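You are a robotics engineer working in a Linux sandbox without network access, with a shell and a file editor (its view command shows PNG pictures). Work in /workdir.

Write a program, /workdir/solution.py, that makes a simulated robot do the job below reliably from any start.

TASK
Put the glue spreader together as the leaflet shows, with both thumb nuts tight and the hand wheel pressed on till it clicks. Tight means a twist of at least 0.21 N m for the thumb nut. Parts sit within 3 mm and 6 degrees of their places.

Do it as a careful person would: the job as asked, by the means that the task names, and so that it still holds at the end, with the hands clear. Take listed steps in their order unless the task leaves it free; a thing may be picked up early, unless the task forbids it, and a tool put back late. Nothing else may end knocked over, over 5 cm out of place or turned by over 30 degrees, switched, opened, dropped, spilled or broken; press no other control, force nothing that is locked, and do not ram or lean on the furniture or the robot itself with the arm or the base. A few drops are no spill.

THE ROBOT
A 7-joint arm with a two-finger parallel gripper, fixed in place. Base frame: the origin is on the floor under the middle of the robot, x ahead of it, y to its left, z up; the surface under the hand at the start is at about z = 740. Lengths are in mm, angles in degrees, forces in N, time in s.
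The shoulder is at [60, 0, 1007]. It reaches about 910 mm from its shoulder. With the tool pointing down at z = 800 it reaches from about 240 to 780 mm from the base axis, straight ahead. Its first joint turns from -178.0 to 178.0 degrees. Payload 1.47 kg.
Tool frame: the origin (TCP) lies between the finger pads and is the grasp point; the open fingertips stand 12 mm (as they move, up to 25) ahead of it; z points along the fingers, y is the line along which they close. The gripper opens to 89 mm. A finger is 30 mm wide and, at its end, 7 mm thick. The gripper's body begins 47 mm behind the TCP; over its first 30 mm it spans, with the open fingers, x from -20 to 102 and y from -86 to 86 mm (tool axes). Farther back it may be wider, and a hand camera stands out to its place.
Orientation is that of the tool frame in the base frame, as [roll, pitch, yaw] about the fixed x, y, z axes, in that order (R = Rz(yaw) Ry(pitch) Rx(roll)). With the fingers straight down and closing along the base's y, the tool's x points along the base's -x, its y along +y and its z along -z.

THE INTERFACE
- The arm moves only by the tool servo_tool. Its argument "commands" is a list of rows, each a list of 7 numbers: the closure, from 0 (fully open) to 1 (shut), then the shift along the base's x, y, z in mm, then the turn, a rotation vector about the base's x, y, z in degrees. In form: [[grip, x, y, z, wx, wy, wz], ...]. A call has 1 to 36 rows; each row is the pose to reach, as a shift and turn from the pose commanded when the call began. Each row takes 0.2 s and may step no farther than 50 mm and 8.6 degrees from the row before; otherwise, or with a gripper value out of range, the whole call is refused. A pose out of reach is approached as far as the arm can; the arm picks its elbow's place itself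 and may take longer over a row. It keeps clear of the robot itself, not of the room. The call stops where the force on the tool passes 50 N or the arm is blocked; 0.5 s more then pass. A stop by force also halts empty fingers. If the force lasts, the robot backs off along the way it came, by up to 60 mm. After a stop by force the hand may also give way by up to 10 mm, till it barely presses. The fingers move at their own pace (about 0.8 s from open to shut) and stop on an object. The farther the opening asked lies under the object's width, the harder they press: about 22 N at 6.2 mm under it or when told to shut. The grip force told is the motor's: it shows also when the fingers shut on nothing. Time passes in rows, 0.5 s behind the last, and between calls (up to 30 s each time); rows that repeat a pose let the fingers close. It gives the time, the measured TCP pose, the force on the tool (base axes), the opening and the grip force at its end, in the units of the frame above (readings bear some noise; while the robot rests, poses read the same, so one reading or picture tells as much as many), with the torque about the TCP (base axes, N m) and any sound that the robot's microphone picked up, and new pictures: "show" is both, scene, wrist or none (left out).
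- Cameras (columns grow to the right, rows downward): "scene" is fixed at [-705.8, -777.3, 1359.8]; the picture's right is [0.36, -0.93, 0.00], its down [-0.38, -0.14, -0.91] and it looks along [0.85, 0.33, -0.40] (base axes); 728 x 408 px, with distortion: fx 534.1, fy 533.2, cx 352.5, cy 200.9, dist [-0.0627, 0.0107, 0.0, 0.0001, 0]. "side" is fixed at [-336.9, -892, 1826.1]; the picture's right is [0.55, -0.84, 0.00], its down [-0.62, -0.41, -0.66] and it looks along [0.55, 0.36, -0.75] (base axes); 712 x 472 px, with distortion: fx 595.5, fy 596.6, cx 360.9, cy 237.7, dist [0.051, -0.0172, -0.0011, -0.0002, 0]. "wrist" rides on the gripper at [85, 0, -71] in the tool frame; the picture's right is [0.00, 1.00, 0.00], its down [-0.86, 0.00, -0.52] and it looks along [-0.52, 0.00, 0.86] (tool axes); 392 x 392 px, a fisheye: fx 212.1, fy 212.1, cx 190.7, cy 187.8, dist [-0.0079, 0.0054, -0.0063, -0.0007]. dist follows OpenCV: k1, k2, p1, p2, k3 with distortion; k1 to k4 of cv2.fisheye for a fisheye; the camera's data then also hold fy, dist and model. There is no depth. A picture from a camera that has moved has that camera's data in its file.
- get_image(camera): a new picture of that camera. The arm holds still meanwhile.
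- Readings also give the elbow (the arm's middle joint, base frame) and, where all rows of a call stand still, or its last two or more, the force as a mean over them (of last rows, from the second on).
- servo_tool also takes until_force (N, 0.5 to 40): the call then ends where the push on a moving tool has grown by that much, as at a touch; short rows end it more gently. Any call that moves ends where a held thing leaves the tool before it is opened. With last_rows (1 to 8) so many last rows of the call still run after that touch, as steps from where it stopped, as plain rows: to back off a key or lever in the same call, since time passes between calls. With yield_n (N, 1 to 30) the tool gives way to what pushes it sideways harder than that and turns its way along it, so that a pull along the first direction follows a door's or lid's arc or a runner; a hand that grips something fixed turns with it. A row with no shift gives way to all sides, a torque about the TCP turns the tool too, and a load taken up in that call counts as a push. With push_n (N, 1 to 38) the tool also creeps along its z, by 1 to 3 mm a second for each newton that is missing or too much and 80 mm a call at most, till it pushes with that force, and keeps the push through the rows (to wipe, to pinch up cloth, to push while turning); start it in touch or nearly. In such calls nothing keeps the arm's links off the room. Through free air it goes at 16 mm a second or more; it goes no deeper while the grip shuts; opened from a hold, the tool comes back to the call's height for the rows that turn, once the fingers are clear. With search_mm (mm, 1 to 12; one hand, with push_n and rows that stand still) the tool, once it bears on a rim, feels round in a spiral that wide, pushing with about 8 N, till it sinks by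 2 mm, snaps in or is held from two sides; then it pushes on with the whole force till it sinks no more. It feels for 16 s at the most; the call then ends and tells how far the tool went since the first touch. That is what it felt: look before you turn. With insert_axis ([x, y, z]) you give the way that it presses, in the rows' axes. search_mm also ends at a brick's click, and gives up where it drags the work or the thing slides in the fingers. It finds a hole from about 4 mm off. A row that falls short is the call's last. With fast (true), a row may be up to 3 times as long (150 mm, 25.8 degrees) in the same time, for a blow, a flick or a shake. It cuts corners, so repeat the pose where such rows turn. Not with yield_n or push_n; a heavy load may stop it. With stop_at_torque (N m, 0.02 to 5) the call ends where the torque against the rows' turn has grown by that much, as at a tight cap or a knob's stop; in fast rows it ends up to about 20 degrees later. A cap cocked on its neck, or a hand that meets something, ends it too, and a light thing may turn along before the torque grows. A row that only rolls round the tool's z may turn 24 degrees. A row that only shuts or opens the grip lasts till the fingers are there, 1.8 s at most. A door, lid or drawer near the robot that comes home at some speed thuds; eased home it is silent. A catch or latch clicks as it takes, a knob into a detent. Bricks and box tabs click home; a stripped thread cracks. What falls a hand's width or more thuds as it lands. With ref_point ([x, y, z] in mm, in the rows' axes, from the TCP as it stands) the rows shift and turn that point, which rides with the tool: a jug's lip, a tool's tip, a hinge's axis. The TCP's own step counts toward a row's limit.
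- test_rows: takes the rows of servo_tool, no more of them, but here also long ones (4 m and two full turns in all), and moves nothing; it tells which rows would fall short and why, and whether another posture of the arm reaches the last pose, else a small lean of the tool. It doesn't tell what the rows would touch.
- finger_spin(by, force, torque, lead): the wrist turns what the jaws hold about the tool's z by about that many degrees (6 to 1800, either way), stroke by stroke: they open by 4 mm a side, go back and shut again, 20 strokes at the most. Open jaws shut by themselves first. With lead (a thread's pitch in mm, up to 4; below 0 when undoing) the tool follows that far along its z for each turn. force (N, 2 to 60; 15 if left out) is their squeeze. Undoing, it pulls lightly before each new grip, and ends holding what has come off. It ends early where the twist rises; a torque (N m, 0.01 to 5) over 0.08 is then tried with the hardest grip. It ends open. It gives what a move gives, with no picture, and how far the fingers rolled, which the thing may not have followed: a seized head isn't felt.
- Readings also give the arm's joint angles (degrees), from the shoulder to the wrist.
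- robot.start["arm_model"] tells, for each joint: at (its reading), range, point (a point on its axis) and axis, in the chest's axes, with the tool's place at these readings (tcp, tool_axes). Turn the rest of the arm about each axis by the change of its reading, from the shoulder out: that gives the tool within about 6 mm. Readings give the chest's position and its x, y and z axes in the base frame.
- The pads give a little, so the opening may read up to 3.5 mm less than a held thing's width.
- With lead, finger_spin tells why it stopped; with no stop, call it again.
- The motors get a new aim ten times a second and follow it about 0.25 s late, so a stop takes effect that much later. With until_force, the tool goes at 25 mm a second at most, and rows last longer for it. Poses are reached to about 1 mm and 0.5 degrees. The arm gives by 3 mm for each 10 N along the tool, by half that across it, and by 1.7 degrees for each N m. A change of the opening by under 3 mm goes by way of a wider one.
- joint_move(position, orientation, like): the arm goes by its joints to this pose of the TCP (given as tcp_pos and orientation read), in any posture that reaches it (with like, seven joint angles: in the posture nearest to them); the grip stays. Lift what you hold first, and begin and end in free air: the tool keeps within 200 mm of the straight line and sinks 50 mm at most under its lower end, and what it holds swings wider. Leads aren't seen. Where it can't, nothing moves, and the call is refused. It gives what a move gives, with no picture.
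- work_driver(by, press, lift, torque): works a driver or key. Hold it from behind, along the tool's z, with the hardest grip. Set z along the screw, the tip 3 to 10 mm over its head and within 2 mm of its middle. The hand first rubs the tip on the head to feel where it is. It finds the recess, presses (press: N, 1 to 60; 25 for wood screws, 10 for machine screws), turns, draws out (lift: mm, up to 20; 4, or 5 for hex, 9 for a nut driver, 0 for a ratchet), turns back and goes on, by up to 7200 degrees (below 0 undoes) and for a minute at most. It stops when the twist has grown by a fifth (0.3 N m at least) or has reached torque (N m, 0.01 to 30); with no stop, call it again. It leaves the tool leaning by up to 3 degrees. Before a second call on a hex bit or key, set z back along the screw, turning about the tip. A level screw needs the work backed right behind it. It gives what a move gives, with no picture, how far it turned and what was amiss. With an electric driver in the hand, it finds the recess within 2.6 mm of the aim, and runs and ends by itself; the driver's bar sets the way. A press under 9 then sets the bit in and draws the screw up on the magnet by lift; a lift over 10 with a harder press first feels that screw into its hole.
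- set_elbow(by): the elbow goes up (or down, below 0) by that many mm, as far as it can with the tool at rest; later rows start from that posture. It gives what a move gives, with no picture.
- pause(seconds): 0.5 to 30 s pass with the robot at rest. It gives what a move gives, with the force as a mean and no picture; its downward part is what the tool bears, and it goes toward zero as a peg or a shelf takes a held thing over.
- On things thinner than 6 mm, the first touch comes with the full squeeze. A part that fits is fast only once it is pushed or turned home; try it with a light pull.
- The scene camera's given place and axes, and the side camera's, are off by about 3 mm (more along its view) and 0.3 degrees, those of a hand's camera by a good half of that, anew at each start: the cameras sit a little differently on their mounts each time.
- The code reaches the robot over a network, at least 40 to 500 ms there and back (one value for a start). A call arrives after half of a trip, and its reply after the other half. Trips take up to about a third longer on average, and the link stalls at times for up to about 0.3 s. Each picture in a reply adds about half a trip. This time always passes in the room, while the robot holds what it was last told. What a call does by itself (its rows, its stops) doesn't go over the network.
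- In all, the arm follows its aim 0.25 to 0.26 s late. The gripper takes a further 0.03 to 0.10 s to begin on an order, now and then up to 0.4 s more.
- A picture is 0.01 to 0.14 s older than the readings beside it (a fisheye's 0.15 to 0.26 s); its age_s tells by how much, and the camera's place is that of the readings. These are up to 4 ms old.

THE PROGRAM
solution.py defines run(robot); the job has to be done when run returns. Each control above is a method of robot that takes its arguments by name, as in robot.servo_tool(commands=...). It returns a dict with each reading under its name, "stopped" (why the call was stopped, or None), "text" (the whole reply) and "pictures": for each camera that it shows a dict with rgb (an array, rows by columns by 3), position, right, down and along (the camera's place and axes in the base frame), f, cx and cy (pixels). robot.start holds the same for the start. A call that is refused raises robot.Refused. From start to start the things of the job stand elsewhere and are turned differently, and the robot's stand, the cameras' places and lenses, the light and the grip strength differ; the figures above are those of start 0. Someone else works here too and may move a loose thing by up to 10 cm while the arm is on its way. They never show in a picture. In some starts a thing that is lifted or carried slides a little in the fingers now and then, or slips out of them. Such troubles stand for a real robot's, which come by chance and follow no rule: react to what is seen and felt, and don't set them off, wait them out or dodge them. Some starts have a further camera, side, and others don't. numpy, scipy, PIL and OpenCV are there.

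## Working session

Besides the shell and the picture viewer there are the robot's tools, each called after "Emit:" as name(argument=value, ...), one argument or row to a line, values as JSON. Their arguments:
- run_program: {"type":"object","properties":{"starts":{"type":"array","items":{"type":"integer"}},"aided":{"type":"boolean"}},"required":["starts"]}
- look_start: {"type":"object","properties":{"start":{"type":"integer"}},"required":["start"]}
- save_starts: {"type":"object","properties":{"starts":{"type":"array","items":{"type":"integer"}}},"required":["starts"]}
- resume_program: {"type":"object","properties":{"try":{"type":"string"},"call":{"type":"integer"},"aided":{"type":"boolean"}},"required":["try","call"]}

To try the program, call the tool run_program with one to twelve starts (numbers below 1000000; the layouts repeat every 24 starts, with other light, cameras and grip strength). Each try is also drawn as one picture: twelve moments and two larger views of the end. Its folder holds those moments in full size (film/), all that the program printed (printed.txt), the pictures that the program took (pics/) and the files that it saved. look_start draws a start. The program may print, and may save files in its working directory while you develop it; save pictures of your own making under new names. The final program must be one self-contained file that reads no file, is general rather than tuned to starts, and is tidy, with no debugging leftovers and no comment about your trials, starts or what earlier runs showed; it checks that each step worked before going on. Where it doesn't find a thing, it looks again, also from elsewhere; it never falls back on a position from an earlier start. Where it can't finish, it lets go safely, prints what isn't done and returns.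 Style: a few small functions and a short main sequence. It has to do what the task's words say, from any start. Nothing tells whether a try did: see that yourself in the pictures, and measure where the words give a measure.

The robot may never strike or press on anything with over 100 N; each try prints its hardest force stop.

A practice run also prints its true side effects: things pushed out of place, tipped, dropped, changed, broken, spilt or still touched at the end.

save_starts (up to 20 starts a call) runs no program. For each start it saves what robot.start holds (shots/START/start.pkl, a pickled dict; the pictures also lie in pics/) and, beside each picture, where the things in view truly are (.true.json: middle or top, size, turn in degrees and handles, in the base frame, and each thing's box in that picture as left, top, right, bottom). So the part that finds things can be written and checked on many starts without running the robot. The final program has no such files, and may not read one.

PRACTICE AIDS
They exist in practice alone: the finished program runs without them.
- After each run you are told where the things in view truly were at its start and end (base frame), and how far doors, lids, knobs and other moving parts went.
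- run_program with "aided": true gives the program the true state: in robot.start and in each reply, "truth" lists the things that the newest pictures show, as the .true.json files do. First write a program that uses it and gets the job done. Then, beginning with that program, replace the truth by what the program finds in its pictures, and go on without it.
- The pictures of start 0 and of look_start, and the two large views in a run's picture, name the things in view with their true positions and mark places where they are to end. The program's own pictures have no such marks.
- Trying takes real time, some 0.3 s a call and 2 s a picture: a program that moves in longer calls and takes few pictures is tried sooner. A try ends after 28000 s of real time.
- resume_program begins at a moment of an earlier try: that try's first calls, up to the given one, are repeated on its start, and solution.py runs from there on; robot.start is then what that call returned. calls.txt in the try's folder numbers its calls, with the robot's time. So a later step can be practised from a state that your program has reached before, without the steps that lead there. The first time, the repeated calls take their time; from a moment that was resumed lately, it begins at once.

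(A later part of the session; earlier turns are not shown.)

```bash
cd /workdir && cat src/40_vision.py src/45_find.py src/50_arm.py
```

```text
# ---------------------------------------------------------------- seeing

# Ranges of log(red / green), log(blue / green) and log(green), each counted from the bench's own.
COLOURS = {"green": ((-9, -0.65), (-0.1, 1.2), (-9, 9)), "yellow": ((-0.25, 0.8), (-9, -0.4), (-9, 9)),
           "red": ((0.8, 9), (-0.2, 9), (-9, 9)), "pale": ((-0.8, 0.1), (0.3, 1.3), (-1.6, 9)),
           "dark": ((-0.62, 0.2), (0.25, 1.3), (-9, -0.5)), "wood": ((-0.15, 0.5), (-0.4, 0.25), (-9, 9))}
ON_BENCH = np.array([50, 50, 0.02, 0.01, 0.01, 30])  # how far a fit may shift (mm) and turn (degrees) a thing


class View:
    """One picture of the hand's fisheye camera."""

    def __init__(self, picture, tool, opening):
        self.light = (picture["rgb"].astype(np.float32) / 255) ** 2.2
        logs = np.log(cv2.GaussianBlur(self.light, (0, 0), 0.8) + 0.002)
        self.tint = logs[..., [0, 2, 1]] - logs[..., 1:2] * (1, 1, 0)
        axes = np.array([picture[k] for k in ("right", "down", "along")], float).T
        self.told = self.eye = pose(picture["position"], Rotation.from_matrix(axes).as_matrix())
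        self.focal, self.centre = np.array([[picture["f"], picture["fy"]], [picture["cx"], picture["cy"]]], float)
        self.bend = [*picture["dist"][::-1], 1]
        self.tool, self.size = tool, np.array(self.light.shape[1::-1])
        self.pixels = np.dstack(np.meshgrid(*map(np.arange, self.size)))
        far = self.eye[:3, 3] + 300 * self.rays(self.pixels[1::3, 1::3])
        hand = hand_shape(round(opening)).hides(apply(inv(tool), self.eye[:3, 3]), apply(inv(tool), far.reshape(-1, 3)))
        hand = cv2.resize(hand.reshape(far.shape[:2]).astype(np.uint8), self.size, interpolation=cv2.INTER_NEAREST)
        self.open = (norm(self.pixels - self.centre) < self.focal[0]) & (cv2.dilate(hand, np.ones((7, 7))) == 0)
        self.opening = opening

    def project(self, points):
        local = apply(inv(self.eye), points)
        off_axis = norm(local[..., :2]) + 1e-9
        angle = np.minimum(np.arctan2(off_axis, local[..., 2]), 1.35)
        return self.centre + self.focal * local[..., :2] * (angle * np.polyval(self.bend, angle ** 2) / off_axis)[..., None]

    def rays(self, pixels):
        flat = (np.asarray(pixels, float) - self.centre) / self.focal
        bent = angle = norm(flat) + 1e-9
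        for _ in range(3):
            angle = bent / np.polyval(self.bend, np.minimum(angle, 1.1) ** 2)
        return np.concatenate([flat * (np.sin(angle) / bent)[..., None], np.cos(angle)[..., None]], -1) @ self.eye[:3, :3].T

    def on_level(self, pixels, height):
        rays = self.rays(pixels)
        return self.eye[:3, 3] + rays * ((height - self.eye[2, 3]) / np.minimum(rays[..., 2:], -0.05))

    def coloured(self, colour, bench_tint):
        low, high = np.array(COLOURS[colour]).T + bench_tint
        return ((self.tint > low) & (self.tint < high)).all(-1)

    def outline(self, shape, T):
        """The pixels that a shape covers."""
        mask = np.zeros(self.size[::-1], np.uint8)
        for solid in shape.solids:
            corners = np.round(16 * self.project(apply(T, solid.skin))).astype(np.int32)
            cv2.fillConvexPoly(mask, cv2.convexHull(corners), 1, shift=4)
        return mask > 0

    def edge_offsets(self, pixels, normals, reach):
        """How far along each normal the nearest strong edge lies, and its contrast."""
        steps = np.arange(-reach - 1, reach + 1.01, 0.5)
        across = pixels[:, None] + steps[:, None] * normals[:, None]
        lines = [(across + k * normals[:, None, ::-1] * (1, -1)).astype(np.float32) for k in (-1, 0, 1)]
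        profile = sum(cv2.remap(self.light, q[..., 0], q[..., 1], cv2.INTER_CUBIC) for q in lines) / 3
        slope, steps = norm(profile[:, 2:] - profile[:, :-2]), steps[1:-1]
        peaks = (slope[:, 1:-1] >= slope[:, 2:]) & (slope[:, 1:-1] > slope[:, :-2])
        merit = peaks * slope[:, 1:-1] * np.exp(-(steps[1:-1] / reach) ** 2)
        row, best = np.arange(len(pixels)), merit.argmax(1) + 1
        before, at, after = (slope[row, best + k] for k in (-1, 0, 1))
        offsets = steps[best] + np.clip(0.25 * (before - after) / (before - 2 * at + after - 1e-9), -0.25, 0.25)
        return offsets, (merit.max(1) > 0) * 0.6 * at / (norm(profile[row, best + 1]) + 0.02) ** 0.55

    def edges(self, shape, T, covers, reach):
        """A shape's visible edge points, with pixel offset, weight, and pixels gained per mm of shift."""
        eye = self.eye[:3, 3]
        shown = shape.seen_from(apply(inv(T), eye))
        pixels = self.project(apply(T, shape.points[shown]))
        shown = shown[(norm(pixels - self.centre) < self.focal[0]) & ((pixels > 5) & (pixels < self.size - 6)).all(1)]
        for cover, at in [(hand_shape(round(self.opening)), self.tool), *covers]:
            shown = shown[~cover.hides(apply(inv(at), eye), apply(inv(at) @ T, shape.points[shown]))]
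        points = apply(T, shape.points[shown])
        if not len(points):
            return points, np.zeros(0), np.zeros(0), points
        pixels = self.project(points)
        flow = np.stack([self.project(points + 0.1 * axis) - pixels for axis in (X, Y, Z)], 1) / 0.1
        normals = unit(np.einsum("ni,nij->nj", shape.tangents[shown] @ T[:3, :3].T, flow))[:, ::-1] * (1, -1)
        offsets, contrast = self.edge_offsets(pixels, normals, reach)
        return points, offsets, np.clip((contrast - 0.008) / 0.04, 0, 1), np.einsum("nij,nj->ni", flow, normals)


def twist_rows(points, gain, T):
    """How the offsets change as the points shift and turn with the axes T."""
    return np.c_[gain @ T[:3, :3], np.radians(np.cross(points - T[:3, 3], gain)) @ T[:3, :3]]


def robust_solve(rows, offsets, weights, freedom, tolerance, so_far=0):
    """The step that best explains the offsets, given how free each unknown is and how far it has gone."""
    step, weights = np.zeros(rows.shape[1]), weights * min(1, 150 / (weights.sum() + 1))
    for _ in range(6):
        weighted = rows.T * weights / (1 + ((offsets - rows @ step) / tolerance) ** 2)
        step = np.linalg.solve(weighted @ rows + np.diag(freedom ** -2.0), weighted @ offsets - so_far / freedom ** 2)
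    return step


def fit(views, shape, T, covers=(), freedom=ON_BENCH, axes=np.eye(3), reaches=(5, 3, 2, 1.5)):
    """Lay a shape's edges on the pictures; returns its pose and the share of edges that match."""
    so_far = np.zeros(6)
    for reach in reaches:
        points, offsets, weights, gain = map(np.concatenate, zip(*(v.edges(shape, T, covers, reach) for v in views)))
        if len(points) < 12:
            return T, 0.0
        pivot = pose(apply(T, shape.middle), axes)
        rows = twist_rows(points, gain, pivot)
        step = robust_solve(rows, offsets, weights, freedom, max(0.3, reach / 5), so_far)
        T, so_far = pivot @ pose(step[:3], step[3:]) @ inv(pivot) @ T, so_far + step
    return T, float(np.mean(weights * np.exp(-((offsets - rows @ step) / 0.7) ** 2)))


def fit_mount(views, shape, T, covers):
    """Fit the camera's seat on the hand along with the pose of a thing seen from several sides."""
    mount = inv(views[0].told) @ views[0].eye
    for reach in (5, 4, 3, 2, 2, 1.5):
        parts = []
        for view in views:
            view.eye = view.told @ mount
            points, offsets, weights, gain = view.edges(shape, T, covers, reach)
            parts.append((np.c_[twist_rows(points, gain, T), -twist_rows(points, gain, view.eye)], offsets, weights))
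        freedom = np.r_[50, 50, 0.01, 0.01, 0.01, 30, [10] * 3, [2] * 3]
        step = robust_solve(*map(np.concatenate, zip(*parts)), freedom, max(0.3, reach / 5))
        T, mount = T @ pose(step[:3], step[3:6]), mount @ pose(step[6:9], step[9:])
    return T, mount


def blobs(view, mask, height, least):
    """Where the patches of a mask lie if they are at this height, largest first."""
    _, _, stats, centres = cv2.connectedComponentsWithStats(cv2.morphologyEx(mask.astype(np.uint8), cv2.MORPH_CLOSE, np.ones((3, 3))))
    points = view.on_level(centres[1:], height)
    areas = stats[1:, cv2.CC_STAT_AREA] * (norm(points - view.eye[:3, 3]) / view.focal[0]) ** 2
    return [points[i] for i in np.argsort(-areas) if areas[i] > least]


def slide_outline(view, evidence, shape, T, reach):
    """Shift a pose so that its outline holds the most evidence and its surround the least."""
    inside = view.outline(shape, T).astype(np.uint8)
    surround = cv2.dilate(inside, np.ones((7, 7))) - inside
    left, top, width, height = cv2.boundingRect(inside + surround)
    if inside.sum() < 20 or not surround.any():
        return T, 0.0
    template = (inside / inside.sum() - 0.7 * surround / surround.sum())[top:top + height, left:left + width]
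    window = np.pad(evidence, reach)[top:top + height + 2 * reach, left:left + width + 2 * reach]
    _, score, _, shift = cv2.minMaxLoc(cv2.matchTemplate(window, template.astype(np.float32), cv2.TM_CCORR))
    middle = apply(T, shape.middle)
    return shifted(T, view.on_level(view.project(middle) + shift - reach, middle[2]) - middle), score
def agreement(views, masks, shape, T):
    """How well a pose's outlines match the views' colour masks (1: shown, 0: not, -1: hidden)."""
    counts = np.zeros((2, 2))
    for view, mask in zip(views, masks):
        inside = view.outline(shape, T)
        surround = (cv2.dilate(inside.astype(np.uint8), np.ones((9, 9))) > 0) & ~inside
        counts += [[(mask[zone] > 0).sum(), (mask[zone] >= 0).sum()] for zone in (inside, surround)]
    shares = counts[:, 0] / (counts[:, 1] + 20)
    return shares[0] - 0.7 * shares[1]


def search(views, masks, shape, rests, covers, allowed):
    """Every pose in which the pictures may show a shape, as (score, pose), the best first."""
    found, tried, sides = [], [], np.sort(2 * shape.half)
    seeds = [(norm(view.project(point) - view.centre), point, view, mask) for view, mask in zip(views, masks)
             for point in blobs(view, mask > 0, apply(rests[0], shape.middle)[2], 0.07 * sides[1] * sides[2])]
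    for _, point, view, mask in sorted(seeds, key=lambda seed: seed[0]):
        if not allowed(point) or sum(weight for weight, p in tried if norm(p - point) < shape.radius) >= 3:
            continue
        reach = int(4 + 0.5 * shape.radius * view.focal[0] / norm(point - view.eye[:3, 3]))
        evidence = np.where(mask < 0, 0.3, mask).astype(np.float32)
        starts = [shifted(rest, (point - apply(rest, shape.middle)) * (1, 1, 0)) for rest in rests]
        tries = sorted((slide_outline(view, evidence, shape, T, reach) for T in starts), key=lambda t: -t[1])
        best = 0
        for T, rough in tries[:4]:
            if rough > max(0.3, tries[0][1] - 0.12):
                T, _ = slide_outline(view, evidence, shape, T, reach // 2)
                nearest = sorted(views, key=lambda v: norm(v.project(point) - v.centre))[:3]
                T, match = fit(nearest, shape, T, covers, reaches=(7, 5, 3, 2, 1.5))
                found.append((match * agreement(views, masks, shape, T), T))
                best = max(best, found[-1][0])
        tried.append((3 if best > 0.3 else 1, point))
    return sorted(found, key=lambda f: -f[0])


# ---------------------------------------------------------------- the arm

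SHOULDER = np.array([60.0, 0.0, 1007.0])
HAND_DOWN = np.diag([1.0, -1.0, -1.0])  # fingers down, camera on the far side
FULL_OPENING = 89.0


class Trouble(Exception):
    """A step did not go as planned."""


def to_polar(T):
    """A tool pose as seen from the shoulder: azimuth, radius, height, two leans and roll."""
    offset = T[:3, 3] - SHOULDER
    azimuth = bearing_of(offset)
    R = rot(-Z * azimuth) @ T[:3, :3] @ HAND_DOWN
    lean = unit(np.cross(Z, R[:, 2])) * angle_between(Z, R[:, 2])
    return np.array([azimuth, norm(offset[:2]), T[2, 3], lean[0], -lean[1], bearing_of(rot(-lean) @ R[:, 0])])


def from_polar(azimuth, radius, height, lean_left=0, lean_out=0, roll=0):
    position = SHOULDER * (1, 1, 0) + radius * heading(azimuth) + Z * height
    return pose(position, rot(Z * azimuth) @ rot((lean_left, -lean_out, 0)) @ rot(Z * roll) @ HAND_DOWN)


def spare_reach(T):
    """How much farther the arm could stretch at this tool pose."""
    to_wrist = T[:3, 3] - 247 * T[:3, 2] - SHOULDER
    along = to_wrist @ T[:3, 2]
    return 648 - np.hypot(along, norm(to_wrist - along * T[:3, 2]) - 76)


def between(a, b, share):
    turn = rot_vector(b[:3, :3] @ a[:3, :3].T)
    return turned(shifted(a, share * (b[:3, 3] - a[:3, 3])), share * turn)


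class Arm:
    def __init__(self, robot):
        self.robot, self.closure = robot, 0.0
        self.note(robot.start)

    def note(self, reply):
        self.reply, self.width = reply, reply["width"]
        self.pose = pose(reply["tcp_pos"], Rotation.from_euler("xyz", reply["orientation"], True).as_matrix())
        return reply

    def follow(self, poses, **options):
        """Run through the poses; returns why the arm stopped early, if it did."""
        for first in range(0, len(poses), 20):
            rows = [[self.closure, *(T[:3, 3] - self.pose[:3, 3]), *rot_vector(T[:3, :3] @ self.pose[:3, :3].T)]
                    for T in poses[first:first + 20]]
            if self.note(self.robot.servo_tool(commands=np.array(rows).tolist(), **options))["stopped"]:
                return self.reply["stopped"]
        return None

    def along(self, way, step, **options):
        """Follow way(0..1), easing in and out, in rows of at most `step` mm."""
        marks = [way(s) for s in np.linspace(0, 1, 7)]
        rows = 6 * max(max(norm(b[:3, 3] - a[:3, 3]) / step, norm(rot_vector(b[:3, :3] @ a[:3, :3].T)) / 7.5)
                       for a, b in zip(marks, marks[1:]))
        pace = np.r_[0.3, 0.6, np.ones(int(rows)), 0.6, 0.3] if rows > 1 else np.ones(1)
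        return self.follow([way(s) for s in np.cumsum(pace) / pace.sum()], **options)

    def line(self, target, step=25, **options):
        start = self.pose
        return self.along(lambda s: between(start, target, s), step, **options)

    def swing(self, target):
        """Move on an arc round the shoulder, without winding the wrist past its stop."""
        start, end = to_polar(self.pose), to_polar(target)
        if abs(start[5]) > 120 and start[5] * self.reply["joint angles"][6] > 0:
            start[5] -= 360 * np.sign(start[5])
        if abs(end[5]) > 174 and end[5] * start[5] < 0:
            end[5] -= 360 * np.sign(end[5])
        return self.along(lambda s: from_polar(*(start + s * (end - start))), 40)

    def settle(self, target, tolerance=0.35):
        """Ask for a pose again till the arm is that near to it."""
        for _ in range(8):
            if norm((target - self.pose)[:3, 3]) < tolerance or self.follow([target]):
                break

    def set_opening(self, opening):
        self.closure = float(np.clip(1 - opening / FULL_OPENING, 0, 1))
        self.follow([self.pose])

    def unwind(self, target):
        """Go by the joints into the plain posture with the elbow up."""
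        azimuth, _, _, _, lean, roll = to_polar(target)
        angles = Rotation.from_matrix(target[:3, :3]).as_euler("xyz", True)
        self.note(self.robot.joint_move(position=target[:3, 3].tolist(), orientation=angles.tolist(),
                                        like=[azimuth, 10, 0, 90, 0, 80 - lean, -roll]))
```

```bash
cd /workdir && cat src/60_cell.py src/70_plan.py src/80_job.py
```

```text
# ---------------------------------------------------------------- the work place

CLEAR = BENCH + STUD_TOP + 28  # height at which hand and load pass over everything but the leaflet
NEAR = 630  # radius within which they pass the leaflet
IN_RACK = {"rubber roller": (0, 0, 39), "grooved roller": (0, -80, 39), "hand wheel": (-7, 84, 47)}
COUNTS = {"pan": 1, "bridge": 1, "tall bearing": 2, "brass bearing": 2, "thumb nut": 2}
IN_FINGERS = np.array([1.5, 0.3, 3, 0.3, 4, 0.3])  # how far a held part may have shifted and turned, in tool axes
GRID = np.dstack([*np.mgrid[-300:1100:10, -1100:1100:10], np.full((140, 220), BENCH)])


class Thing:
    def __init__(self, name, T):
        self.name, self.shape, self.pose, self.fitted = name, PARTS[name].shape, T, False

    @property
    def middle(self):
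        return apply(self.pose, self.shape.middle)


def yaws(period, step, height=0):
    return [pose(Z * (BENCH + height), Z * yaw) for yaw in range(0, period, step)]


def pulled_in(T, radius):
    polar = to_polar(T)
    return shifted(T, -heading(polar[0]) * max(0, polar[1] - radius))


def above(T, load=None):
    """A tool pose raised till the hand and its load (corners in tool axes) are clear of the frame."""
    corners = hand_shape(21).corners if load is None else np.r_[hand_shape(21).corners, load]
    T = shifted(T, Z * max(0, CLEAR - apply(T, corners)[:, 2].min()))
    while spare_reach(T) < 10:
        T = pulled_in(T, to_polar(T)[1] - 4)
    return T


class Cell:
    """The arm, and what is known of the things round it."""

    def __init__(self, robot):
        self.arm, self.things, self.mount = Arm(robot), [], np.eye(4)
        self.frame = self.held = self.in_hand = self.bench_tint = self.bench = None

    def named(self, name):
        return [thing for thing in self.things if thing.name == name]

    def covers(self, but=None):
        return [(thing.shape, thing.pose) for thing in self.things if thing is not but]

    def load(self):
        return None if self.held is None else apply(self.in_hand, self.held.shape.corners)

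    def travel(self, target):
        """Rise, swing over everything and stop above the target."""
        arm, end = self.arm, above(target, self.load())
        start = above(arm.pose, self.load())
        for move, T in ((arm.line, start), (arm.line, pulled_in(start, NEAR)), (arm.swing, pulled_in(end, NEAR)), (arm.line, end)):
            if not np.allclose(T[:3], arm.pose[:3], atol=(0.03, 0.03, 0.03, 3)):
                self.expect_free(move(T))

    def expect_free(self, stopped):
        if stopped:
            raise Trouble(f"the arm was stopped: {stopped}")

    def look(self):
        view = View(self.arm.robot.get_image(camera="wrist")["pictures"]["wrist"], self.arm.pose, self.arm.width)
        view.eye = view.told @ self.mount
        if self.held:
            self.held.pose = self.arm.pose @ self.in_hand
        return view

    def look_from(self, T):
        self.travel(T)
        return self.look()

    def mask(self, view, name, but=None):
        """Where a view shows this part's colour (1), shows another (0) or shows a known thing (-1)."""
        shown, hidden = view.coloured(PARTS[name].colour, self.bench_tint), ~view.open
        for thing in self.things:
            if thing is not but and thing.name != "rack":
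                alike = thing.name == "leaflet" or PARTS[name].colour in ("pale", "dark", PARTS[thing.name].colour)
                hidden = hidden | view.outline(thing.shape, thing.pose) & (alike | ~shown)
        return np.where(hidden, -1, shown).astype(np.int8)

    def map_bench(self, views):
        """Learn the bench's colour and where it lies."""
        tints = np.concatenate([view.tint[view.open] for view in views])
        self.bench_tint = np.median(tints[(tints[:, 0] > 0.2) & (abs(tints[:, 1] + 0.95) < 0.55)], 0)
        wood = np.zeros(GRID.shape[:2], np.uint8)
        for view in views:
            seen = (view.coloured("wood", self.bench_tint) & view.open).astype(np.uint8)
            wood |= cv2.remap(seen, view.project(GRID).astype(np.float32), None, cv2.INTER_NEAREST)
        patches, _ = cv2.findContours(cv2.erode(wood, np.ones((3, 3))), cv2.RETR_EXTERNAL, cv2.CHAIN_APPROX_SIMPLE)
        columns, rows = cv2.convexHull(max(patches, key=cv2.contourArea))[:, 0].T
        self.bench = GRID[rows, columns, :2].astype(np.float32)

    def on_bench(self, point, margin=0):
        return cv2.pointPolygonTest(self.bench, tuple(map(float, point[:2])), True) > margin

    def find(self, name, views, rests, count=1, least=0.15):
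        """Search the views till so many things of this name are known."""
        if len(self.named(name)) < count:
            shape, masks = PARTS[name].shape, [self.mask(view, name) for view in views]
            reach = 200 if name == "leaflet" else 0
            allowed = lambda p: self.on_bench(p, -reach) and 150 < norm((p - SHOULDER)[:2]) < 950 + reach
            for score, T in search(views, masks, shape, rests, self.covers(), allowed):
                free = not any(collide(shape, T, *cover, -3) or norm(apply(T, shape.middle) - apply(cover[1], cover[0].middle)) < 12
                               for cover in self.covers())
                if score > least and free and len(self.named(name)) < count:
                    self.things.append(Thing(name, T))
        return len(self.named(name)) == count

    def find_rack(self, views):
        """The red roller gives the rack's place; which way round it stands shows in the other roller."""
        if not self.named("rack") and self.find("rubber roller", views, yaws(180, 12, 39)):
            rubber, shape = self.named("rubber roller")[0], PARTS["grooved roller"].shape
            masks = [self.mask(view, "grooved roller") for view in views]
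            racks = [shifted(rubber.pose @ twin, -39 * Z) for twin in HALF_TURNS]
            rack = max(racks, key=lambda T: agreement(views, masks, shape, T @ pose(IN_RACK["grooved roller"])))
            self.things.remove(rubber)
            self.things += [Thing("rack", rack), *(Thing(name, rack @ pose(at)) for name, at in IN_RACK.items())]
            for thing in self.things[:-5:-1]:
                thing.pose, _ = fit(views, thing.shape, thing.pose, self.covers(thing))
        return bool(self.named("rack"))

    def take_stock(self, views):
        """Find whatever is not known yet; tells whether all is known now."""
        facing = round(to_polar(self.frame.pose)[0]) - 90
        self.find("leaflet", views, [pose(Z * BENCH, Z * (facing + turn)) for turn in range(-72, 73, 12)], least=0.1)
        return all([self.find_rack(views), *(self.find(name, views, yaws(*((36, 18) if "nut" in name else (180, 12))), count)
                                             for name, count in COUNTS.items())])

    def move_frame(self, T):
        for thing in [t for t in self.things if t.fitted]:
            thing.pose = T @ inv(self.frame.pose) @ thing.pose
        self.frame.pose = T

    def measure_frame(self, view):
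        T, match = fit([view], self.frame.shape, self.frame.pose, self.covers(self.frame), reaches=(7, 4, 2, 1.5))
        if match < 0.2:
            raise Trouble("the frame is not where it was")
        self.move_frame(T)

    def measure(self, thing, view):
        T, match = fit([view], thing.shape, thing.pose, self.covers(thing), reaches=(7, 4, 3, 2, 1.5))
        if match * agreement([view], [self.mask(view, thing.name, thing)], thing.shape, T) < 0.12:
            raise Trouble(f"the {thing.name} is not where it was")
        thing.pose = T

    def measure_held(self, view):
        thing, axes = self.held, self.arm.pose[:3, :3]
        thing.pose, match = fit([view], thing.shape, thing.pose, (), IN_FINGERS, axes, (8, 5, 3, 2, 1.5))
        if match < 0.15:
            raise Trouble(f"the {thing.name} has shifted in the fingers")
        self.in_hand = inv(self.arm.pose) @ thing.pose


# ---------------------------------------------------------------- planning

Plan = namedtuple("Plan", "tool width goal")  # the tool in the part's axes, the part's width there, its last pose
ROOM_TO_GRIP, ROOM_TO_RELEASE = 12, 8


def backed_off(T, distance=45):
    return T @ pose(-Z * distance)


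def strain(T):
    """How awkward a tool pose is for the arm."""
    _, radius, _, *leans, roll = to_polar(T)
    spare = spare_reach(T)
    if spare < 8 or radius < 200:
        return np.inf
    return (norm(leans) / 20) ** 2 + (roll / 130) ** 4 + 8 / spare


def blocked(shape, poses, obstacles, margin):
    floor = min(apply(T, shape.corners)[:, 2].min() for T in poses)
    return floor < BENCH + min(margin, 1.5) or any(
        collide(shape, T, thing.shape, thing.pose, 15 if thing.name == "leaflet" else margin) for T in poses for thing in obstacles)


def trail(*poses):
    """Poses along straight moves."""
    return [between(a, b, s) for a, b in zip(poses, poses[1:])
            for s in np.linspace(0, 1, 2 + int(norm((b - a)[:3, 3]) / 14))]


def station_is_free(others, thing, at, tool, width, opening, way):
    """Whether the hand can come to a part at this pose, and leave with it along `way`."""
    T, part = at @ tool, Thing(thing.name, at)
    back, out = backed_off(T), shifted(T, way)
    if min(spare_reach(back), spare_reach(out)) < 6:
        return False
    shut, opened = hand_shape(round(width)), hand_shape(round(opening))
    if blocked(shut, [T], others, 1.5) or blocked(opened, [T], others, 2) or blocked(opened, trail(T, back), [part], 1):
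        return False
    empty, loaded = above(back), above(out, apply(inv(tool), thing.shape.corners))
    return not (blocked(opened, trail(T, back, empty, pulled_in(empty, NEAR)), others, 2)
                or blocked(shut, trail(T, out, loaded, pulled_in(loaded, NEAR)), others, 1.5)
                or blocked(thing.shape, [P @ inv(tool) for P in trail(out, loaded, pulled_in(loaded, NEAR))], others, 1))


def way_out(cell, thing):
    """The first move of a part that is taken up."""
    on_peg = thing.name == "hand wheel" and thing.middle[2] > BENCH + 40
    return 27 * thing.pose[:3, 0] if on_peg else 25 * Z


def plan_move(cell, thing, goals, way_in):
    """The easiest free grip that takes a thing to one of the goals, given as (pose, cost)."""
    others, part, options = [t for t in cell.things if t is not thing], PARTS[thing.name], []
    picks = {(g, t): strain(thing.pose @ twin @ grip.tool) for g, grip in enumerate(part.grips) for t, twin in enumerate(part.twins)}
    for k, (goal, cost) in enumerate(goals):
        places = [cost + grip.cost + strain(goal @ grip.tool) for grip in part.grips]
        options += [(pick + places[g], k, g, t) for (g, t), pick in picks.items()]

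    @functools.cache
    def can_pick(g, t):
        tool, width = part.twins[t] @ part.grips[g].tool, part.grips[g].width
        return station_is_free(others, thing, thing.pose, tool, width, width + ROOM_TO_GRIP, way_out(cell, thing))

    @functools.cache
    def can_place(k, g):
        tool, width, _ = part.grips[g]
        return station_is_free(others, thing, goals[k][0], tool, width, width + ROOM_TO_RELEASE, way_in(goals[k][0]))

    for _, k, g, t in sorted(option for option in options if option[0] < np.inf):
        if can_place(k, g) and can_pick(g, t):
            return Plan(part.twins[t] @ part.grips[g].tool, part.grips[g].width, goals[k][0] @ inv(part.twins[t]))
    return None


# ---------------------------------------------------------------- the job

Step = namedtuple("Step", "name seat entry drops", defaults=[(0,)])  # entry: from the seat to where the part is just clear
STEPS = [Step("pan", (0, 0, 12), (0, 0, 12)),
         *(Step("brass bearing", (s * POST_X, 0, 40), (0, 0, 102), (32, 38, 44)) for s in SIDES),
         Step("grooved roller", (0, 0, 58), (0, 0, 92)),
         *(Step("tall bearing", (s * POST_X, 0, 58), (0, 0, 84)) for s in SIDES),
         Step("rubber roller", (0, 0, 108), (0, 0, 42)),
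         Step("bridge", (0, 0, 115.5), (0, 0, 27)),
         *(Step("thumb nut", (s * POST_X, s * STUD_Y, 145.5), (0, 0, 16)) for s in SIDES),
         Step("hand wheel", (122, 0, 58), (23, 0, 0))]
SURVEY = [(-26, 430, 15), (-26, 560, 35), (4, 560, 35), (4, 430, 15), (34, 430, 15), (34, 560, 35)]


def look_round(cell, azimuth):
    return [cell.look_from(from_polar(azimuth + side, radius, 1020, 0, lean)) for side, radius, lean in SURVEY]


def find_frame(cell):
    start = to_polar(cell.arm.pose)[0]
    cell.arm.unwind(from_polar(start, 430, 1030, 0, 22))
    views = []
    for turn in (0, -35, 35, -70, 70):
        views.append(cell.look_from(from_polar(np.clip(start + turn, -100, 100), 430, 1030, 0, 22)))
        cell.map_bench(views)
        if cell.find("frame", views, yaws(360, 12), least=0.18):
            cell.frame = cell.things[0]
            return
    raise Trouble("the frame is not to be seen")


def survey(cell):
    find_frame(cell)
    frame = cell.frame
    azimuth, radius = to_polar(frame.pose)[:2]
    views = look_round(cell, azimuth)
    close = [cell.look_from(from_polar(azimuth, radius, CLEAR + 25, 0, 0, roll)) for roll in (130, 45, -45, -130)]
    cell.map_bench(views)
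    frame.pose, _ = fit(close, frame.shape, frame.pose, reaches=(9, 6))
    frame.pose, cell.mount = fit_mount(views + close, frame.shape, frame.pose, [])
    if not cell.take_stock(views):
        raise Trouble("some parts are not to be seen")


def pick(cell, thing, plan):
    arm = cell.arm
    cell.travel(backed_off(thing.pose @ plan.tool))
    cell.measure(thing, cell.look())
    arm.set_opening(plan.width + ROOM_TO_GRIP)
    cell.expect_free(arm.line(backed_off(thing.pose @ plan.tool)))
    cell.measure(thing, cell.look())
    cell.expect_free(arm.line(thing.pose @ plan.tool, 5, until_force=8))
    arm.settle(thing.pose @ plan.tool, 0.6)
    way, in_hand = way_out(cell, thing), inv(arm.pose) @ thing.pose
    arm.set_opening(0)
    if not -4.5 < arm.width - plan.width < 3:
        raise Trouble(f"the fingers did not close on the {thing.name}")
    cell.held, cell.in_hand = thing, shifted(in_hand, Y * (inv(plan.tool) - in_hand)[1, 3])
    cell.expect_free(arm.line(shifted(arm.pose, way), 5))
    cell.measure_held(cell.look())


def feel_in(cell, goal, outward, slack):
    """Push the held part to its goal; where it catches, draw back a little and try beside."""
    arm, across = cell.arm, np.linalg.svd([outward])[2][1:]
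    for radius, angle in [(0, 0), (0, 0), *itertools.product((0.7, 1.4, 2.1), (0, 180, 90, 270, 45, 225, 135, 315))]:
        target = shifted(goal @ inv(cell.in_hand), radius * heading(angle)[:2] @ across)
        arm.settle(shifted(target, outward * (outward @ (arm.pose - target)[:3, 3])))
        arm.line(target, 1.5, until_force=6)
        left = outward @ (arm.pose - target)[:3, 3]
        if left < slack:
            return
        arm.line(shifted(target, outward * (left + 2)))
    raise Trouble(f"the {cell.held.name} does not go in")


def release(cell, width):
    arm, thing = cell.arm, cell.held
    thing.pose, cell.held = arm.pose @ cell.in_hand, None
    arm.set_opening(width + ROOM_TO_RELEASE)
    cell.expect_free(arm.line(backed_off(arm.pose), 8))


def tighten(cell):
    for _ in range(6):
        reply = cell.arm.note(cell.arm.robot.finger_spin(by=1080, force=15, torque=0.3, lead=1.25))
        if reply["stopped"]:
            break
    cell.arm.closure = 1 - cell.arm.width / FULL_OPENING


def press_on(cell, goal, outward):
    cell.arm.line(shifted(goal @ inv(cell.in_hand), -5 * outward), 0.7, until_force=30)


def fit_part(cell, step):
    frame, arm = cell.frame, cell.arm
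    thing = min((t for t in cell.named(step.name) if not t.fitted), key=lambda t: norm((t.middle - SHOULDER)[:2]))
    entry = np.add(step.seat, step.entry)
    goals = [(frame.pose @ pose(step.seat + Z * drop), drop / 10) for drop in step.drops]
    plan = plan_move(cell, thing, goals, lambda goal: apply(frame.pose, entry) - goal[:3, 3])
    if not plan:
        raise Trouble(f"no grip for the {step.name}")
    goal = inv(frame.pose) @ plan.goal
    pick(cell, thing, plan)
    ready = lambda: frame.pose @ pose(entry, goal[:3, :3]) @ inv(cell.in_hand)
    cell.travel(ready())
    for _ in range(2):
        view = cell.look()
        cell.measure_held(view)
        cell.measure_frame(view)
        cell.expect_free(arm.line(ready(), 12))
    outward = frame.pose[:3, :3] @ unit(np.array(step.entry))
    if step.name == "thumb nut":
        feel_in(cell, frame.pose @ goal, outward, 12.5)
        tighten(cell)
    elif step.name == "hand wheel":
        feel_in(cell, frame.pose @ goal, outward, 12)
        press_on(cell, frame.pose @ goal, outward)
    else:
        feel_in(cell, frame.pose @ goal, outward, 2.5)
    release(cell, plan.width)
    thing.pose, thing.fitted = frame.pose @ pose(step.seat, goal[:3, :3]), True
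    cell.measure_frame(cell.look())


def run(robot):
    cell = Cell(robot)
    survey(cell)
    for step in STEPS:
        fit_part(cell, step)
    cell.travel(cell.arm.pose)
```

```bash
cd /workdir && cat build.sh dev/hook.py dev/replay.py dev/lib.py dev/t.py dev/tr.py dev/mont.py
```

```text
#!/bin/bash
cd /workdir
if [ "$1" = final ]; then cat src/*.py > solution.py; else cat src/*.py dev/hook.py > solution.py; fi
python3 -m py_compile solution.py && rm -rf __pycache__ && wc -l solution.py


# ======== development hook (not part of the final program)
import pickle as _pk, time as _tm, traceback as _tb
np.set_printoptions(suppress=True,precision=2,linewidth=200)
_LOG=open(globals().get('_LOGNAME','log.txt'),'w',buffering=1); _TAPE=[]
def dbg(*a): print(*a,file=_LOG)
def _pack(r):
    r=dict(r); r['pictures']={k:{**p,'rgb':cv2.imencode('.png',p['rgb'])[1]} for k,p in (r.get('pictures') or {}).items()}; return r
class _Rec:
    def __init__(s,r): s.r=r; s.start=r.start; s.Refused=r.Refused; _TAPE.append(('start',{},_pack(r.start)))
    def __getattr__(s,n):
        def f(**k):
            r=getattr(s.r,n)(**k); _TAPE.append((n,k,_pack(r)))
            if n!='get_image':
                o={a:b for a,b in k.items() if a not in('commands','position','orientation','like')}
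                extra=[l for l in r['text'].split('\n') if l.split(':')[0] not in('t','tcp_pos','orientation','contact_force','ft_torque','width','grip_force','joint angles','elbow','chest position','chest axes')]
                c=k.get('commands')
                dbg(f"   #{len(_TAPE)-1} t={r['t']:.0f} {n[:5]}",(f"{len(c)}r g{c[-1][0]:.2f} d{np.round(c[-1][1:4],1).tolist()}" if c else ''),o or '','->',r['tcp_pos'],'F',r['contact_force'],'w',r['width'],*extra)
            else: dbg(f"   #{len(_TAPE)-1} picture")
            return r
        return f
_fit=fit
def fit(views,shape,T,*a,**k):
    U,m=_fit(views,shape,T,*a,**k)
    who=__import__('sys')._getframe(1).f_code.co_name
    if who!='search':
        D=inv(T)@U; n=[n for n,p in PARTS.items() if p.shape is shape]
        dbg(f'  fit[{who}]',n,'match %.2f'%m,'moved',D[:3,3],rot_vector(D[:3,:3]),'at',U[:3,3],'%.1f'%bearing_of(U[:3,0]))
    return U,m
def _wrap(name,after=None):
    g=globals().get(name)
    if g is None: return
    def f(*a,**k):
        t=_tm.process_time(); dbg('>>',name,*[x if not isinstance(x,Thing) else x.name for x in a[1:] if isinstance(x,(Thing,Step,str,int,float))])
        r=g(*a,**k)
        if after: after(r,*a)
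        if _tm.process_time()-t>3: dbg('<<',name,'%.1fs'%(_tm.process_time()-t))
        return r
    globals()[name]=f
def _plan(r,cell,thing,*a):
    if r: dbg('  plan tool',r.tool[:3,3],'x',r.tool[:3,0],'w',r.width,'pick',to_polar(thing.pose@r.tool).round(),'place',to_polar(r.goal@r.tool).round())
    else: dbg('  no plan')
def _stock(r,cell,*a):
    dbg('mount',cell.mount[:3,3],rot_vector(cell.mount[:3,:3]))
    for t in cell.things: dbg('  ',t.name,t.pose[:3,3].round(1),round(bearing_of(t.pose[:3,0]),1))
_wrap('plan_move',_plan); _wrap('survey',_stock)
for _n in('fit_part','pick','feel_in','release','tighten','press_on','park','recover','draw_frame','check_seat'): _wrap(_n)
_run=run
def run(robot):
    try: _run(_Rec(robot))
    except Exception: 
        dbg(_tb.format_exc()); print(_tb.format_exc()[-500:])
    finally: _pk.dump(_TAPE,open(globals().get('_TAPENAME','tape.pkl'),'wb'))
import sys,glob,pickle,cv2,numpy as np
def load(run):
    tape=pickle.load(open(f'/workdir/runs/{run}/tape.pkl','rb'))
    for n,k,r in tape:
        for p in r['pictures'].values(): p['rgb']=cv2.imdecode(p['rgb'],1)
    return tape
class End(BaseException): pass
class Replay:
    class Refused(Exception): pass
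    def __init__(s,tape,stop=None): s.tape=tape; s.start=tape[0][2]; s.i=0; s.stop=stop or len(tape)
    def __getattr__(s,n):
        def f(**k):
            s.i+=1
            if s.i>=s.stop or s.tape[s.i][0]!=n: raise End(f'tape ends at {s.i}')
            return s.tape[s.i][2]
        return f
if __name__=='__main__':
    _LOGNAME='/workdir/dev/replay.txt'; _TAPENAME='/dev/null'
    open('/workdir/dev/all.py','w').write(''.join(open(f).read() for f in sorted(glob.glob('/workdir/src/*.py'))+['/workdir/dev/hook.py']))
    exec(compile(open('/workdir/dev/all.py').read(),'/workdir/dev/all.py','exec'))
    try: run(Replay(load(sys.argv[1]),int(sys.argv[2]) if sys.argv[2:] else None))
    except End as e: print(e)
import sys,glob,pickle,os,time
sys.path.insert(0,'/workdir/dev')
exec(compile(''.join(open(f).read() for f in sorted(glob.glob('/workdir/src/*.py'))),'all','exec'))
from mont import mont
import tr
np.set_printoptions(suppress=True,precision=2,linewidth=170)
def surveys():
    for d in sorted(glob.glob('/workdir/runs/01[01]_start*'),key=lambda d:int(d.split('start')[1])):
        s=int(d.split('start')[1]); st,sh=pickle.load(open(d+'/survey.pkl','rb')); yield s,st,sh
exec(open('/workdir/dev/lib.py').read())
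sel=[int(a) for a in sys.argv[1:]]
class R: pass
for s,st,sh in surveys():
    if s not in sel: continue
    t0=time.time(); r=R(); r.start=st; cell=Cell(r)
    vs=[View(c,c['tool'],c['width']) for c in sh]
    cell.map_bench(vs); cell.find('frame',vs,yaws(360,12)); cell.frame=cell.things[0]
    ok=cell.take_stock(vs); truth=tr.poses(tr.things(s)); txt=[]
    for t in cell.things:
        tt=[U for m,U in truth if m==t.name]; T=t.pose
        if tt:
            U=min(tt,key=lambda U:norm((U-T)[:3,3])); per=36 if 'nut' in t.name else 360 if t.name in('frame','grooved roller','hand wheel') else 180
            txt.append('%s %.1f/%.1f'%(t.name[:4],norm((U-T)[:3,3]),wrap(bearing_of(T[:3,0])-bearing_of(U[:3,0]),per)))
        else: txt.append('%s %s %.0f'%(t.name[:4],to_polar(T)[:2].round(),bearing_of(T[:3,0])))
    print(s,ok,'%.0fs'%(time.time()-t0),*txt,flush=True)
    pickle.dump([(t.name,t.pose) for t in cell.things]+[cell.bench],open(f'/workdir/dev/cell{s}.pkl','wb'))
import json,glob,pickle,numpy as np
NAME={'spreader frame':'frame','glue pan':'pan','top bridge':'bridge'}
def rz(a): a=np.radians(a); return np.array([[np.cos(a),-np.sin(a),0],[np.sin(a),np.cos(a),0],[0,0,1]])
def poses(things):
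    out=[]; ry=[t['yaw'] for t in things if 'roller' in t['name']]
    for t in things:
        n=NAME.get(t['name'],t['name']); c=np.array(t['centre'],float); y=t['yaw']
        if n in('draining rack','leaflet','sealed glue tub'): continue
        if 'roller' in n: y+=90; off=[-12 if n[0]=='g' else 0,0,0]
        elif n=='hand wheel':
            if not ry: continue
            y=ry[0]+90; off=[-7,0,0]
        else: c[2]=740; off=[0,19 if n=='frame' else 0,0]
        T=np.eye(4);T[:3,:3]=rz(y);T[:3,3]=c+rz(y)@off; out.append((n,T))
    return out
def things(s):
    th={}
    for f in glob.glob(f'/workdir/shots/{s%24}/pics/*.true.json'):
        for t in json.load(open(f))['things']: th[(t['name'],tuple(t['centre']))]=t
    return list(th.values())
import sys, numpy as np
from PIL import Image, ImageDraw
def mont(files, cols, out, scale=1, labels=None):
    ims=[Image.open(f).convert('RGB') if isinstance(f,str) else Image.fromarray(f) for f in files]
    ims=[i.resize((int(i.width*scale),int(i.height*scale)),Image.LANCZOS) for i in ims]
    w=max(i.width for i in ims);h=max(i.height for i in ims)
    rows=(len(ims)+cols-1)//cols
    M=Image.new('RGB',(w*cols,h*rows))
    for k,i in enumerate(ims):
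        M.paste(i,((k%cols)*w,(k//cols)*h))
        ImageDraw.Draw(M).text(((k%cols)*w+3,(k//cols)*h+3),str(labels[k] if labels else k),fill=(255,255,0))
    M.save(out)
if __name__=='__main__':
    mont(sys.argv[4:],int(sys.argv[2]),sys.argv[1],float(sys.argv[3]),labels=[f.split('/')[-1] for f in sys.argv[4:]])
```

```bash
cd /workdir && ls runs/013_start15 runs/013_start15/pics | head -60; grep -v "^   #" runs/013_start15/log.txt | cut -c1-220 | head -120; cat runs/013_start15/printed.txt | head -40
```

```text
runs/013_start15:
calls.txt
film
film.png
log.txt
pics
printed.txt
solution.py
tape.pkl

runs/013_start15/pics:
000_scene.json
000_scene.png
000_side.json
000_side.png
000_wrist.json
000_wrist.png
002_wrist.json
002_wrist.png
005_wrist.json
005_wrist.png
007_wrist.json
007_wrist.png
010_wrist.json
010_wrist.png
012_wrist.json
012_wrist.png
015_wrist.json
015_wrist.png
017_wrist.json
017_wrist.png
020_wrist.json
020_wrist.png
022_wrist.json
022_wrist.png
025_wrist.json
025_wrist.png
027_wrist.json
027_wrist.png
031_wrist.json
031_wrist.png
035_wrist.json
035_wrist.png
046_wrist.json
046_wrist.png
050_wrist.json
050_wrist.png
052_wrist.json
052_wrist.png
068_wrist.json
068_wrist.png
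072_wrist.json
072_wrist.png
076_wrist.json
076_wrist.png
082_wrist.json
082_wrist.png
086_wrist.json
086_wrist.png
089_wrist.json
>> survey
  fit[survey] ['frame'] match 0.17 moved [ 3.73 -2.53  0.  ] [ 0.   -0.    0.11] at [641.05  -4.19 740.  ] -97.1
  fit[find_rack] ['hand wheel'] match 0.60 moved [ 0.08 -0.28 -0.  ] [ 0.    0.   -0.67] at [ 676.1  -268.99  787.  ] -64.7
  fit[find_rack] ['grooved roller'] match 0.57 moved [ 0.   -0.07 -0.  ] [ 0.   0.  -0.1] at [ 531.92 -347.02  779.  ] -64.1
  fit[find_rack] ['rubber roller'] match 0.64 moved [-0.02  0.06 -0.  ] [-0.    0.    0.02] at [ 603.93 -311.87  779.  ] -64.0
  fit[find_rack] ['rack'] match 0.52 moved [ 0.29 -0.79 -0.  ] [-0.    0.   -0.44] at [ 603.3  -312.51  740.  ] -64.4
mount [ 0.49 -1.11  0.79] [-0.33 -0.    0.02]
   frame [640.7 -11.7 740. ] -97.6
   leaflet [850.7 -81.2 740. ] -84.5
   rack [ 603.3 -312.5  740. ] -64.4
   rubber roller [ 603.9 -311.9  779. ] -64.0
   grooved roller [ 531.9 -347.   779. ] -64.1
   hand wheel [ 676.1 -269.   787. ] -64.7
   pan [481.3 170.4 740. ] 4.0
   bridge [724.8 252.5 740. ] 73.4
   tall bearing [445.2 254.2 740. ] 84.0
   tall bearing [ 350.3 -699.1  740. ] 63.7
   brass bearing [432.8 494.3 740. ] 102.9
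   brass bearing [495.  462.9 740. ] 17.6
   thumb nut [585.7 318.9 740. ] 22.1
   thumb nut [569.9 423.7 740. ] 3.9
<< survey 12.4s
>> fit_part Step(name='pan', seat=(0, 0, 12), entry=(0, 0, 12), drops=(0,))
>> plan_move pan
  plan tool [ 38.   -28.    48.42] x [ 1. -0.  0.] w 2 pick [ 17. 483. 788.   0.  -0. -13.] place [  2. 614. 800.  -0.   0.  80.]
>> pick pan
  fit[measure] ['pan'] match 0.51 moved [-1.53 -0.98 -0.  ] [-0.   -0.    0.29] at [479.88 169.32 740.  ] 4.3
  fit[measure] ['pan'] match 0.51 moved [-0.06 -0.2   0.  ] [ 0.  -0.  -0.7] at [479.83 169.12 740.  ] 3.6
  fit[measure_held] ['pan'] match 0.46 moved [-0.05 -0.34  0.21] [ 0.13 -0.    0.26] at [480.11 169.08 765.05] 3.8
  fit[measure_held] ['pan'] match 0.48 moved [-0.35  0.36 -1.21] [-0.16  0.6  -0.19] at [641.17 -12.79 923.92] 82.2
  fit[measure_frame] ['frame'] match 0.45 moved [ 0.58 -0.29  0.  ] [-0.    0.    0.07] at [640.29 -12.22 740.  ] -97.6
  fit[measure_held] ['pan'] match 0.19 moved [ 1.37  0.05 -1.1 ] [ 0.03 -1.87  0.01] at [640.11 -10.73 763.1 ] 82.2
  fit[measure_frame] ['frame'] match 0.40 moved [-0.61  0.54 -0.  ] [-0.   -0.   -0.08] at [640.91 -11.68 740.  ] -97.6
>> feel_in 2.5
>> release 2
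  fit[measure_frame] ['frame'] match 0.48 moved [-0.07 -0.14 -0.  ] [-0.   -0.   -0.08] at [640.78 -11.59 740.  ] -97.7
>> fit_part Step(name='brass bearing', seat=(90.3, 0, 40), entry=(0, 0, 102), drops=(32, 38, 44))
>> plan_move brass bearing
  plan tool [ 0.    3.34 34.74] x [-0.   -0.99  0.14] w 21.2 pick [ 53. 617. 775.  -5.   6. -40.] place [-10. 574. 847.   0.   8.   2.]
>> pick brass bearing
  fit[measure] ['brass bearing'] match 0.65 moved [ 1.05  0.07 -0.  ] [-0.    0.    0.58] at [432.5  495.29 740.  ] 103.5
  fit[measure] ['brass bearing'] match 0.62 moved [ 0.13 -0.45 -0.  ] [-0.    0.    0.27] at [432.91 495.52 740.  ] 103.7
  fit[measure_held] ['brass bearing'] match 0.77 moved [ 0.19  0.4  -1.49] [-0.99  0.07 -0.04] at [432.55 494.73 763.61] 103.7
  fit[measure_held] ['brass bearing'] match 0.70 moved [-0.43  0.25  0.33] [ 0.37 -0.02  0.02] at [ 629.03 -101.21  924.68] 82.4
  fit[measure_frame] ['frame'] match 0.62 moved [-0.1   0.15 -0.  ] [-0.   -0.    0.13] at [640.94 -11.52 740.  ] -97.6
  fit[measure_held] ['brass bearing'] match 0.66 moved [-0.08  0.2  -0.31] [ 0.14 -0.03  0.07] at [ 630.01 -101.95  881.7 ] 82.4
  fit[measure_frame] ['frame'] match 0.54 moved [ 0.27  0.1  -0.  ] [-0.   -0.    0.08] at [641.   -11.79 740.  ] -97.5
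>> feel_in 2.5
>> release 21.2
  fit[measure_frame] ['frame'] match 0.57 moved [-0.2   0.66 -0.  ] [ 0.   -0.    0.01] at [641.69 -11.69 740.  ] -97.5
>> fit_part Step(name='brass bearing', seat=(-90.3, 0, 40), entry=(0, 0, 102), drops=(32, 38, 44))
>> plan_move brass bearing
  plan tool [ 0.    2.78 30.78] x [ 0.    0.99 -0.14] w 21.2 pick [ 47. 637. 771.  -7.  -4.  61.] place [  7. 601. 843.   2.  -8. -15.]
>> pick brass bearing
  fit[measure] ['brass bearing'] match 0.58 moved [ 0.24  0.65 -0.  ] [ 0.   -0.   -1.51] at [495.03 463.62 740.  ] 16.1
  fit[measure] ['brass bearing'] match 0.55 moved [ 0.78  1.69 -0.  ] [ 0.   -0.    1.18] at [495.32 465.46 740.  ] 17.3
  fit[measure_held] ['brass bearing'] match 0.63 moved [ 0.33 -2.29 -2.73] [0.09 0.08 0.03] at [495.57 462.53 762.19] 17.5
  fit[measure_held] ['brass bearing'] match 0.64 moved [-0.4  -0.57 -0.17] [0.13 0.02 0.14] at [654.86  78.83 925.22] -97.4
  fit[measure_frame] ['frame'] match 0.63 moved [ 0.44 -1.24  0.  ] [-0.    0.    0.09] at [640.41 -11.96 740.  ] -97.4
  fit[measure_held] ['brass bearing'] match 0.69 moved [-0.17 -0.39 -0.54] [ 0.34 -0.    0.11] at [650.05  77.   881.98] -97.2
  fit[measure_frame] ['frame'] match 0.58 moved [-0.11  0.32 -0.  ] [-0.   0.  -0.2] at [640.73 -11.88 740.  ] -97.6
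>> feel_in 2.5
>> release 21.2
  fit[measure_frame] ['frame'] match 0.54 moved [0.3 0.8 0. ] [-0.    0.   -0.36] at [641.49 -12.29 740.  ] -98.0
>> fit_part Step(name='grooved roller', seat=(0, 0, 58), entry=(0, 0, 92), drops=(0,))
>> plan_move grooved roller
  plan tool [-1.94  0.   13.78] x [0.99 0.   0.14] w 48 pick [-36. 584. 793.  -4.   7. -28.] place [ -1. 582. 812.  -8.  -1. -97.]
>> pick grooved roller
  fit[measure] ['grooved roller'] match 0.61 moved [ 0.14 -0.19 -0.  ] [-0.   -0.   -0.09] at [ 531.81 -347.22  779.  ] -64.2
  fit[measure] ['grooved roller'] match 0.61 moved [-0.03 -0.16 -0.  ] [-0.   -0.   -0.03] at [ 531.66 -347.27  779.  ] -64.2
  fit[measure_held] ['grooved roller'] match 0.59 moved [ 1.08  0.01 -0.52] [-0.   -0.01  0.38] at [ 531.53 -346.66  803.07] -63.9
  fit[measure_held] ['grooved roller'] match 0.56 moved [ 0.02 -0.53 -0.13] [0.   1.07 0.08] at [640.03 -12.19 948.55] -97.9
  fit[measure_frame] ['frame'] match 0.61 moved [-0.97 -1.24 -0.  ] [0.  0.  0.5] at [640.4  -11.15 740.  ] -97.5
  fit[measure_held] ['grooved roller'] match 0.59 moved [1.04 0.2  0.29] [-0.   -0.14 -0.02] at [642.19 -11.87 888.98] -97.9
  fit[measure_frame] ['frame'] match 0.60 moved [ 0.71  0.27 -0.  ] [ 0.    0.   -0.15] at [640.58 -11.9  740.  ] -97.6
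>> feel_in 2.5
>> release 48
  fit[measure_frame] ['frame'] match 0.47 moved [ 0.42  0.1  -0.  ] [-0.    0.   -0.07] at [640.62 -12.33 740.  ] -97.7
>> fit_part Step(name='tall bearing', seat=(90.3, 0, 58), entry=(0, 0, 84), drops=(0,))
>> plan_move tall bearing
  plan tool [ 0.    0.   57.98] x [-0. -1.  0.] w 21.2 pick [ 33. 462. 798.   0.   0. -39.] place [-10. 578. 856.  -0.  -0.   2.]
>> pick tall bearing
  fit[measure] ['tall bearing'] match 0.69 moved [-0.35 -0.35 -0.  ] [ 0.  -0.  -0.6] at [445.54 253.77 740.  ] 83.4
  fit[measure] ['tall bearing'] match 0.60 moved [ 0.37  0.23 -0.  ] [-0.   -0.    0.22] at [445.36 254.17 740.  ] 83.6
  fit[measure_held] ['tall bearing'] match 0.67 moved [-0.05  0.07 -0.52] [ 0.05 -0.09  0.05] at [445.38 254.1  764.38] 83.5
  fit[measure_held] ['tall bearing'] match 0.69 moved [ 0.63 -0.52  0.43] [0.09 0.06 0.13] at [ 629.24 -100.91  925.91] 82.4
  fit[measure_frame] ['frame'] match 0.66 moved [-1.5   0.16 -0.  ] [ 0.   -0.    0.34] at [640.97 -10.86 740.  ] -97.3
  fit[measure_held] ['tall bearing'] match 0.71 moved [-0.38  1.23 -0.04] [ 0.9  -0.09 -0.04] at [627.83 -99.63 880.07] 82.8
  fit[measure_frame] ['frame'] match 0.62 moved [ 0.75 -0.2  -0.  ] [ 0.   -0.   -0.31] at [640.68 -11.58 740.  ] -97.7
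>> feel_in 2.5
>> release 21.2
  fit[measure_frame] ['frame'] match 0.61 moved [-0.27  0.36 -0.  ] [ 0.   -0.    0.11] at [641.07 -11.36 740.  ] -97.5
>> fit_part Step(name='tall bearing', seat=(-90.3, 0, 58), entry=(0, 0, 84), drops=(0,))
>> plan_move tall bearing
  plan tool [ 0.    5.23 60.24] x [-0.   -0.96  0.28] w 21.2 pick [-68. 753. 800.  11.  12.  41.] place [  8. 593. 858.  -4.  15. -15.]
>> pick tall bearing
  fit[measure] ['tall bearing'] match 0.13 moved [ 4.75  5.12 -0.  ] [0.   0.   0.52] at [ 347.78 -692.58  740.  ] 64.2
Traceback (most recent call last):
  File "solution.py", line 1014, in run
    try: _run(_Rec(robot))
         ~~~~^^^^^^^^^^^^^
  File "solution.py", line 962, in run
    fit_part(cell, step)
    ~~~~~~~~^^^^^^^^^^^^
  File "solution.py", line 999, in f
    r=g(*a,**k)
  File "solution.py", line 936, in fit_part
    pick(cell, thing, plan)
    ~~~~^^^^^^^^^^^^^^^^^^^
  File "solution.py", line 999, in f
    r=g(*a,**k)
  File "solution.py", line 879, in pick
    cell.measure(thing, cell.look())
    ~~~~~~~~~~~~^^^^^^^^^^^^^^^^^^^^
  File "solution.py", line 745, in measure
    raise Trouble(f"the {thing.name} is not where it was")
<run_path>.Trouble: the tall bearing is not where it was

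~~~~~~~~^^^^^^^^^^^^
  File "solution.py", line 999, in f
    r=g(*a,**k)
  File "solution.py", line 936, in fit_part
    pick(cell, thing, plan)
    ~~~~^^^^^^^^^^^^^^^^^^^
  File "solution.py", line 999, in f
    r=g(*a,**k)
  File "solution.py", line 879, in pick
    cell.measure(thing, cell.look())
    ~~~~~~~~~~~~^^^^^^^^^^^^^^^^^^^^
  File "solution.py", line 745, in measure
    raise Trouble(f"the {thing.name} is not where it was")
<run_path>.Trouble: the tall bearing is not where it was
```

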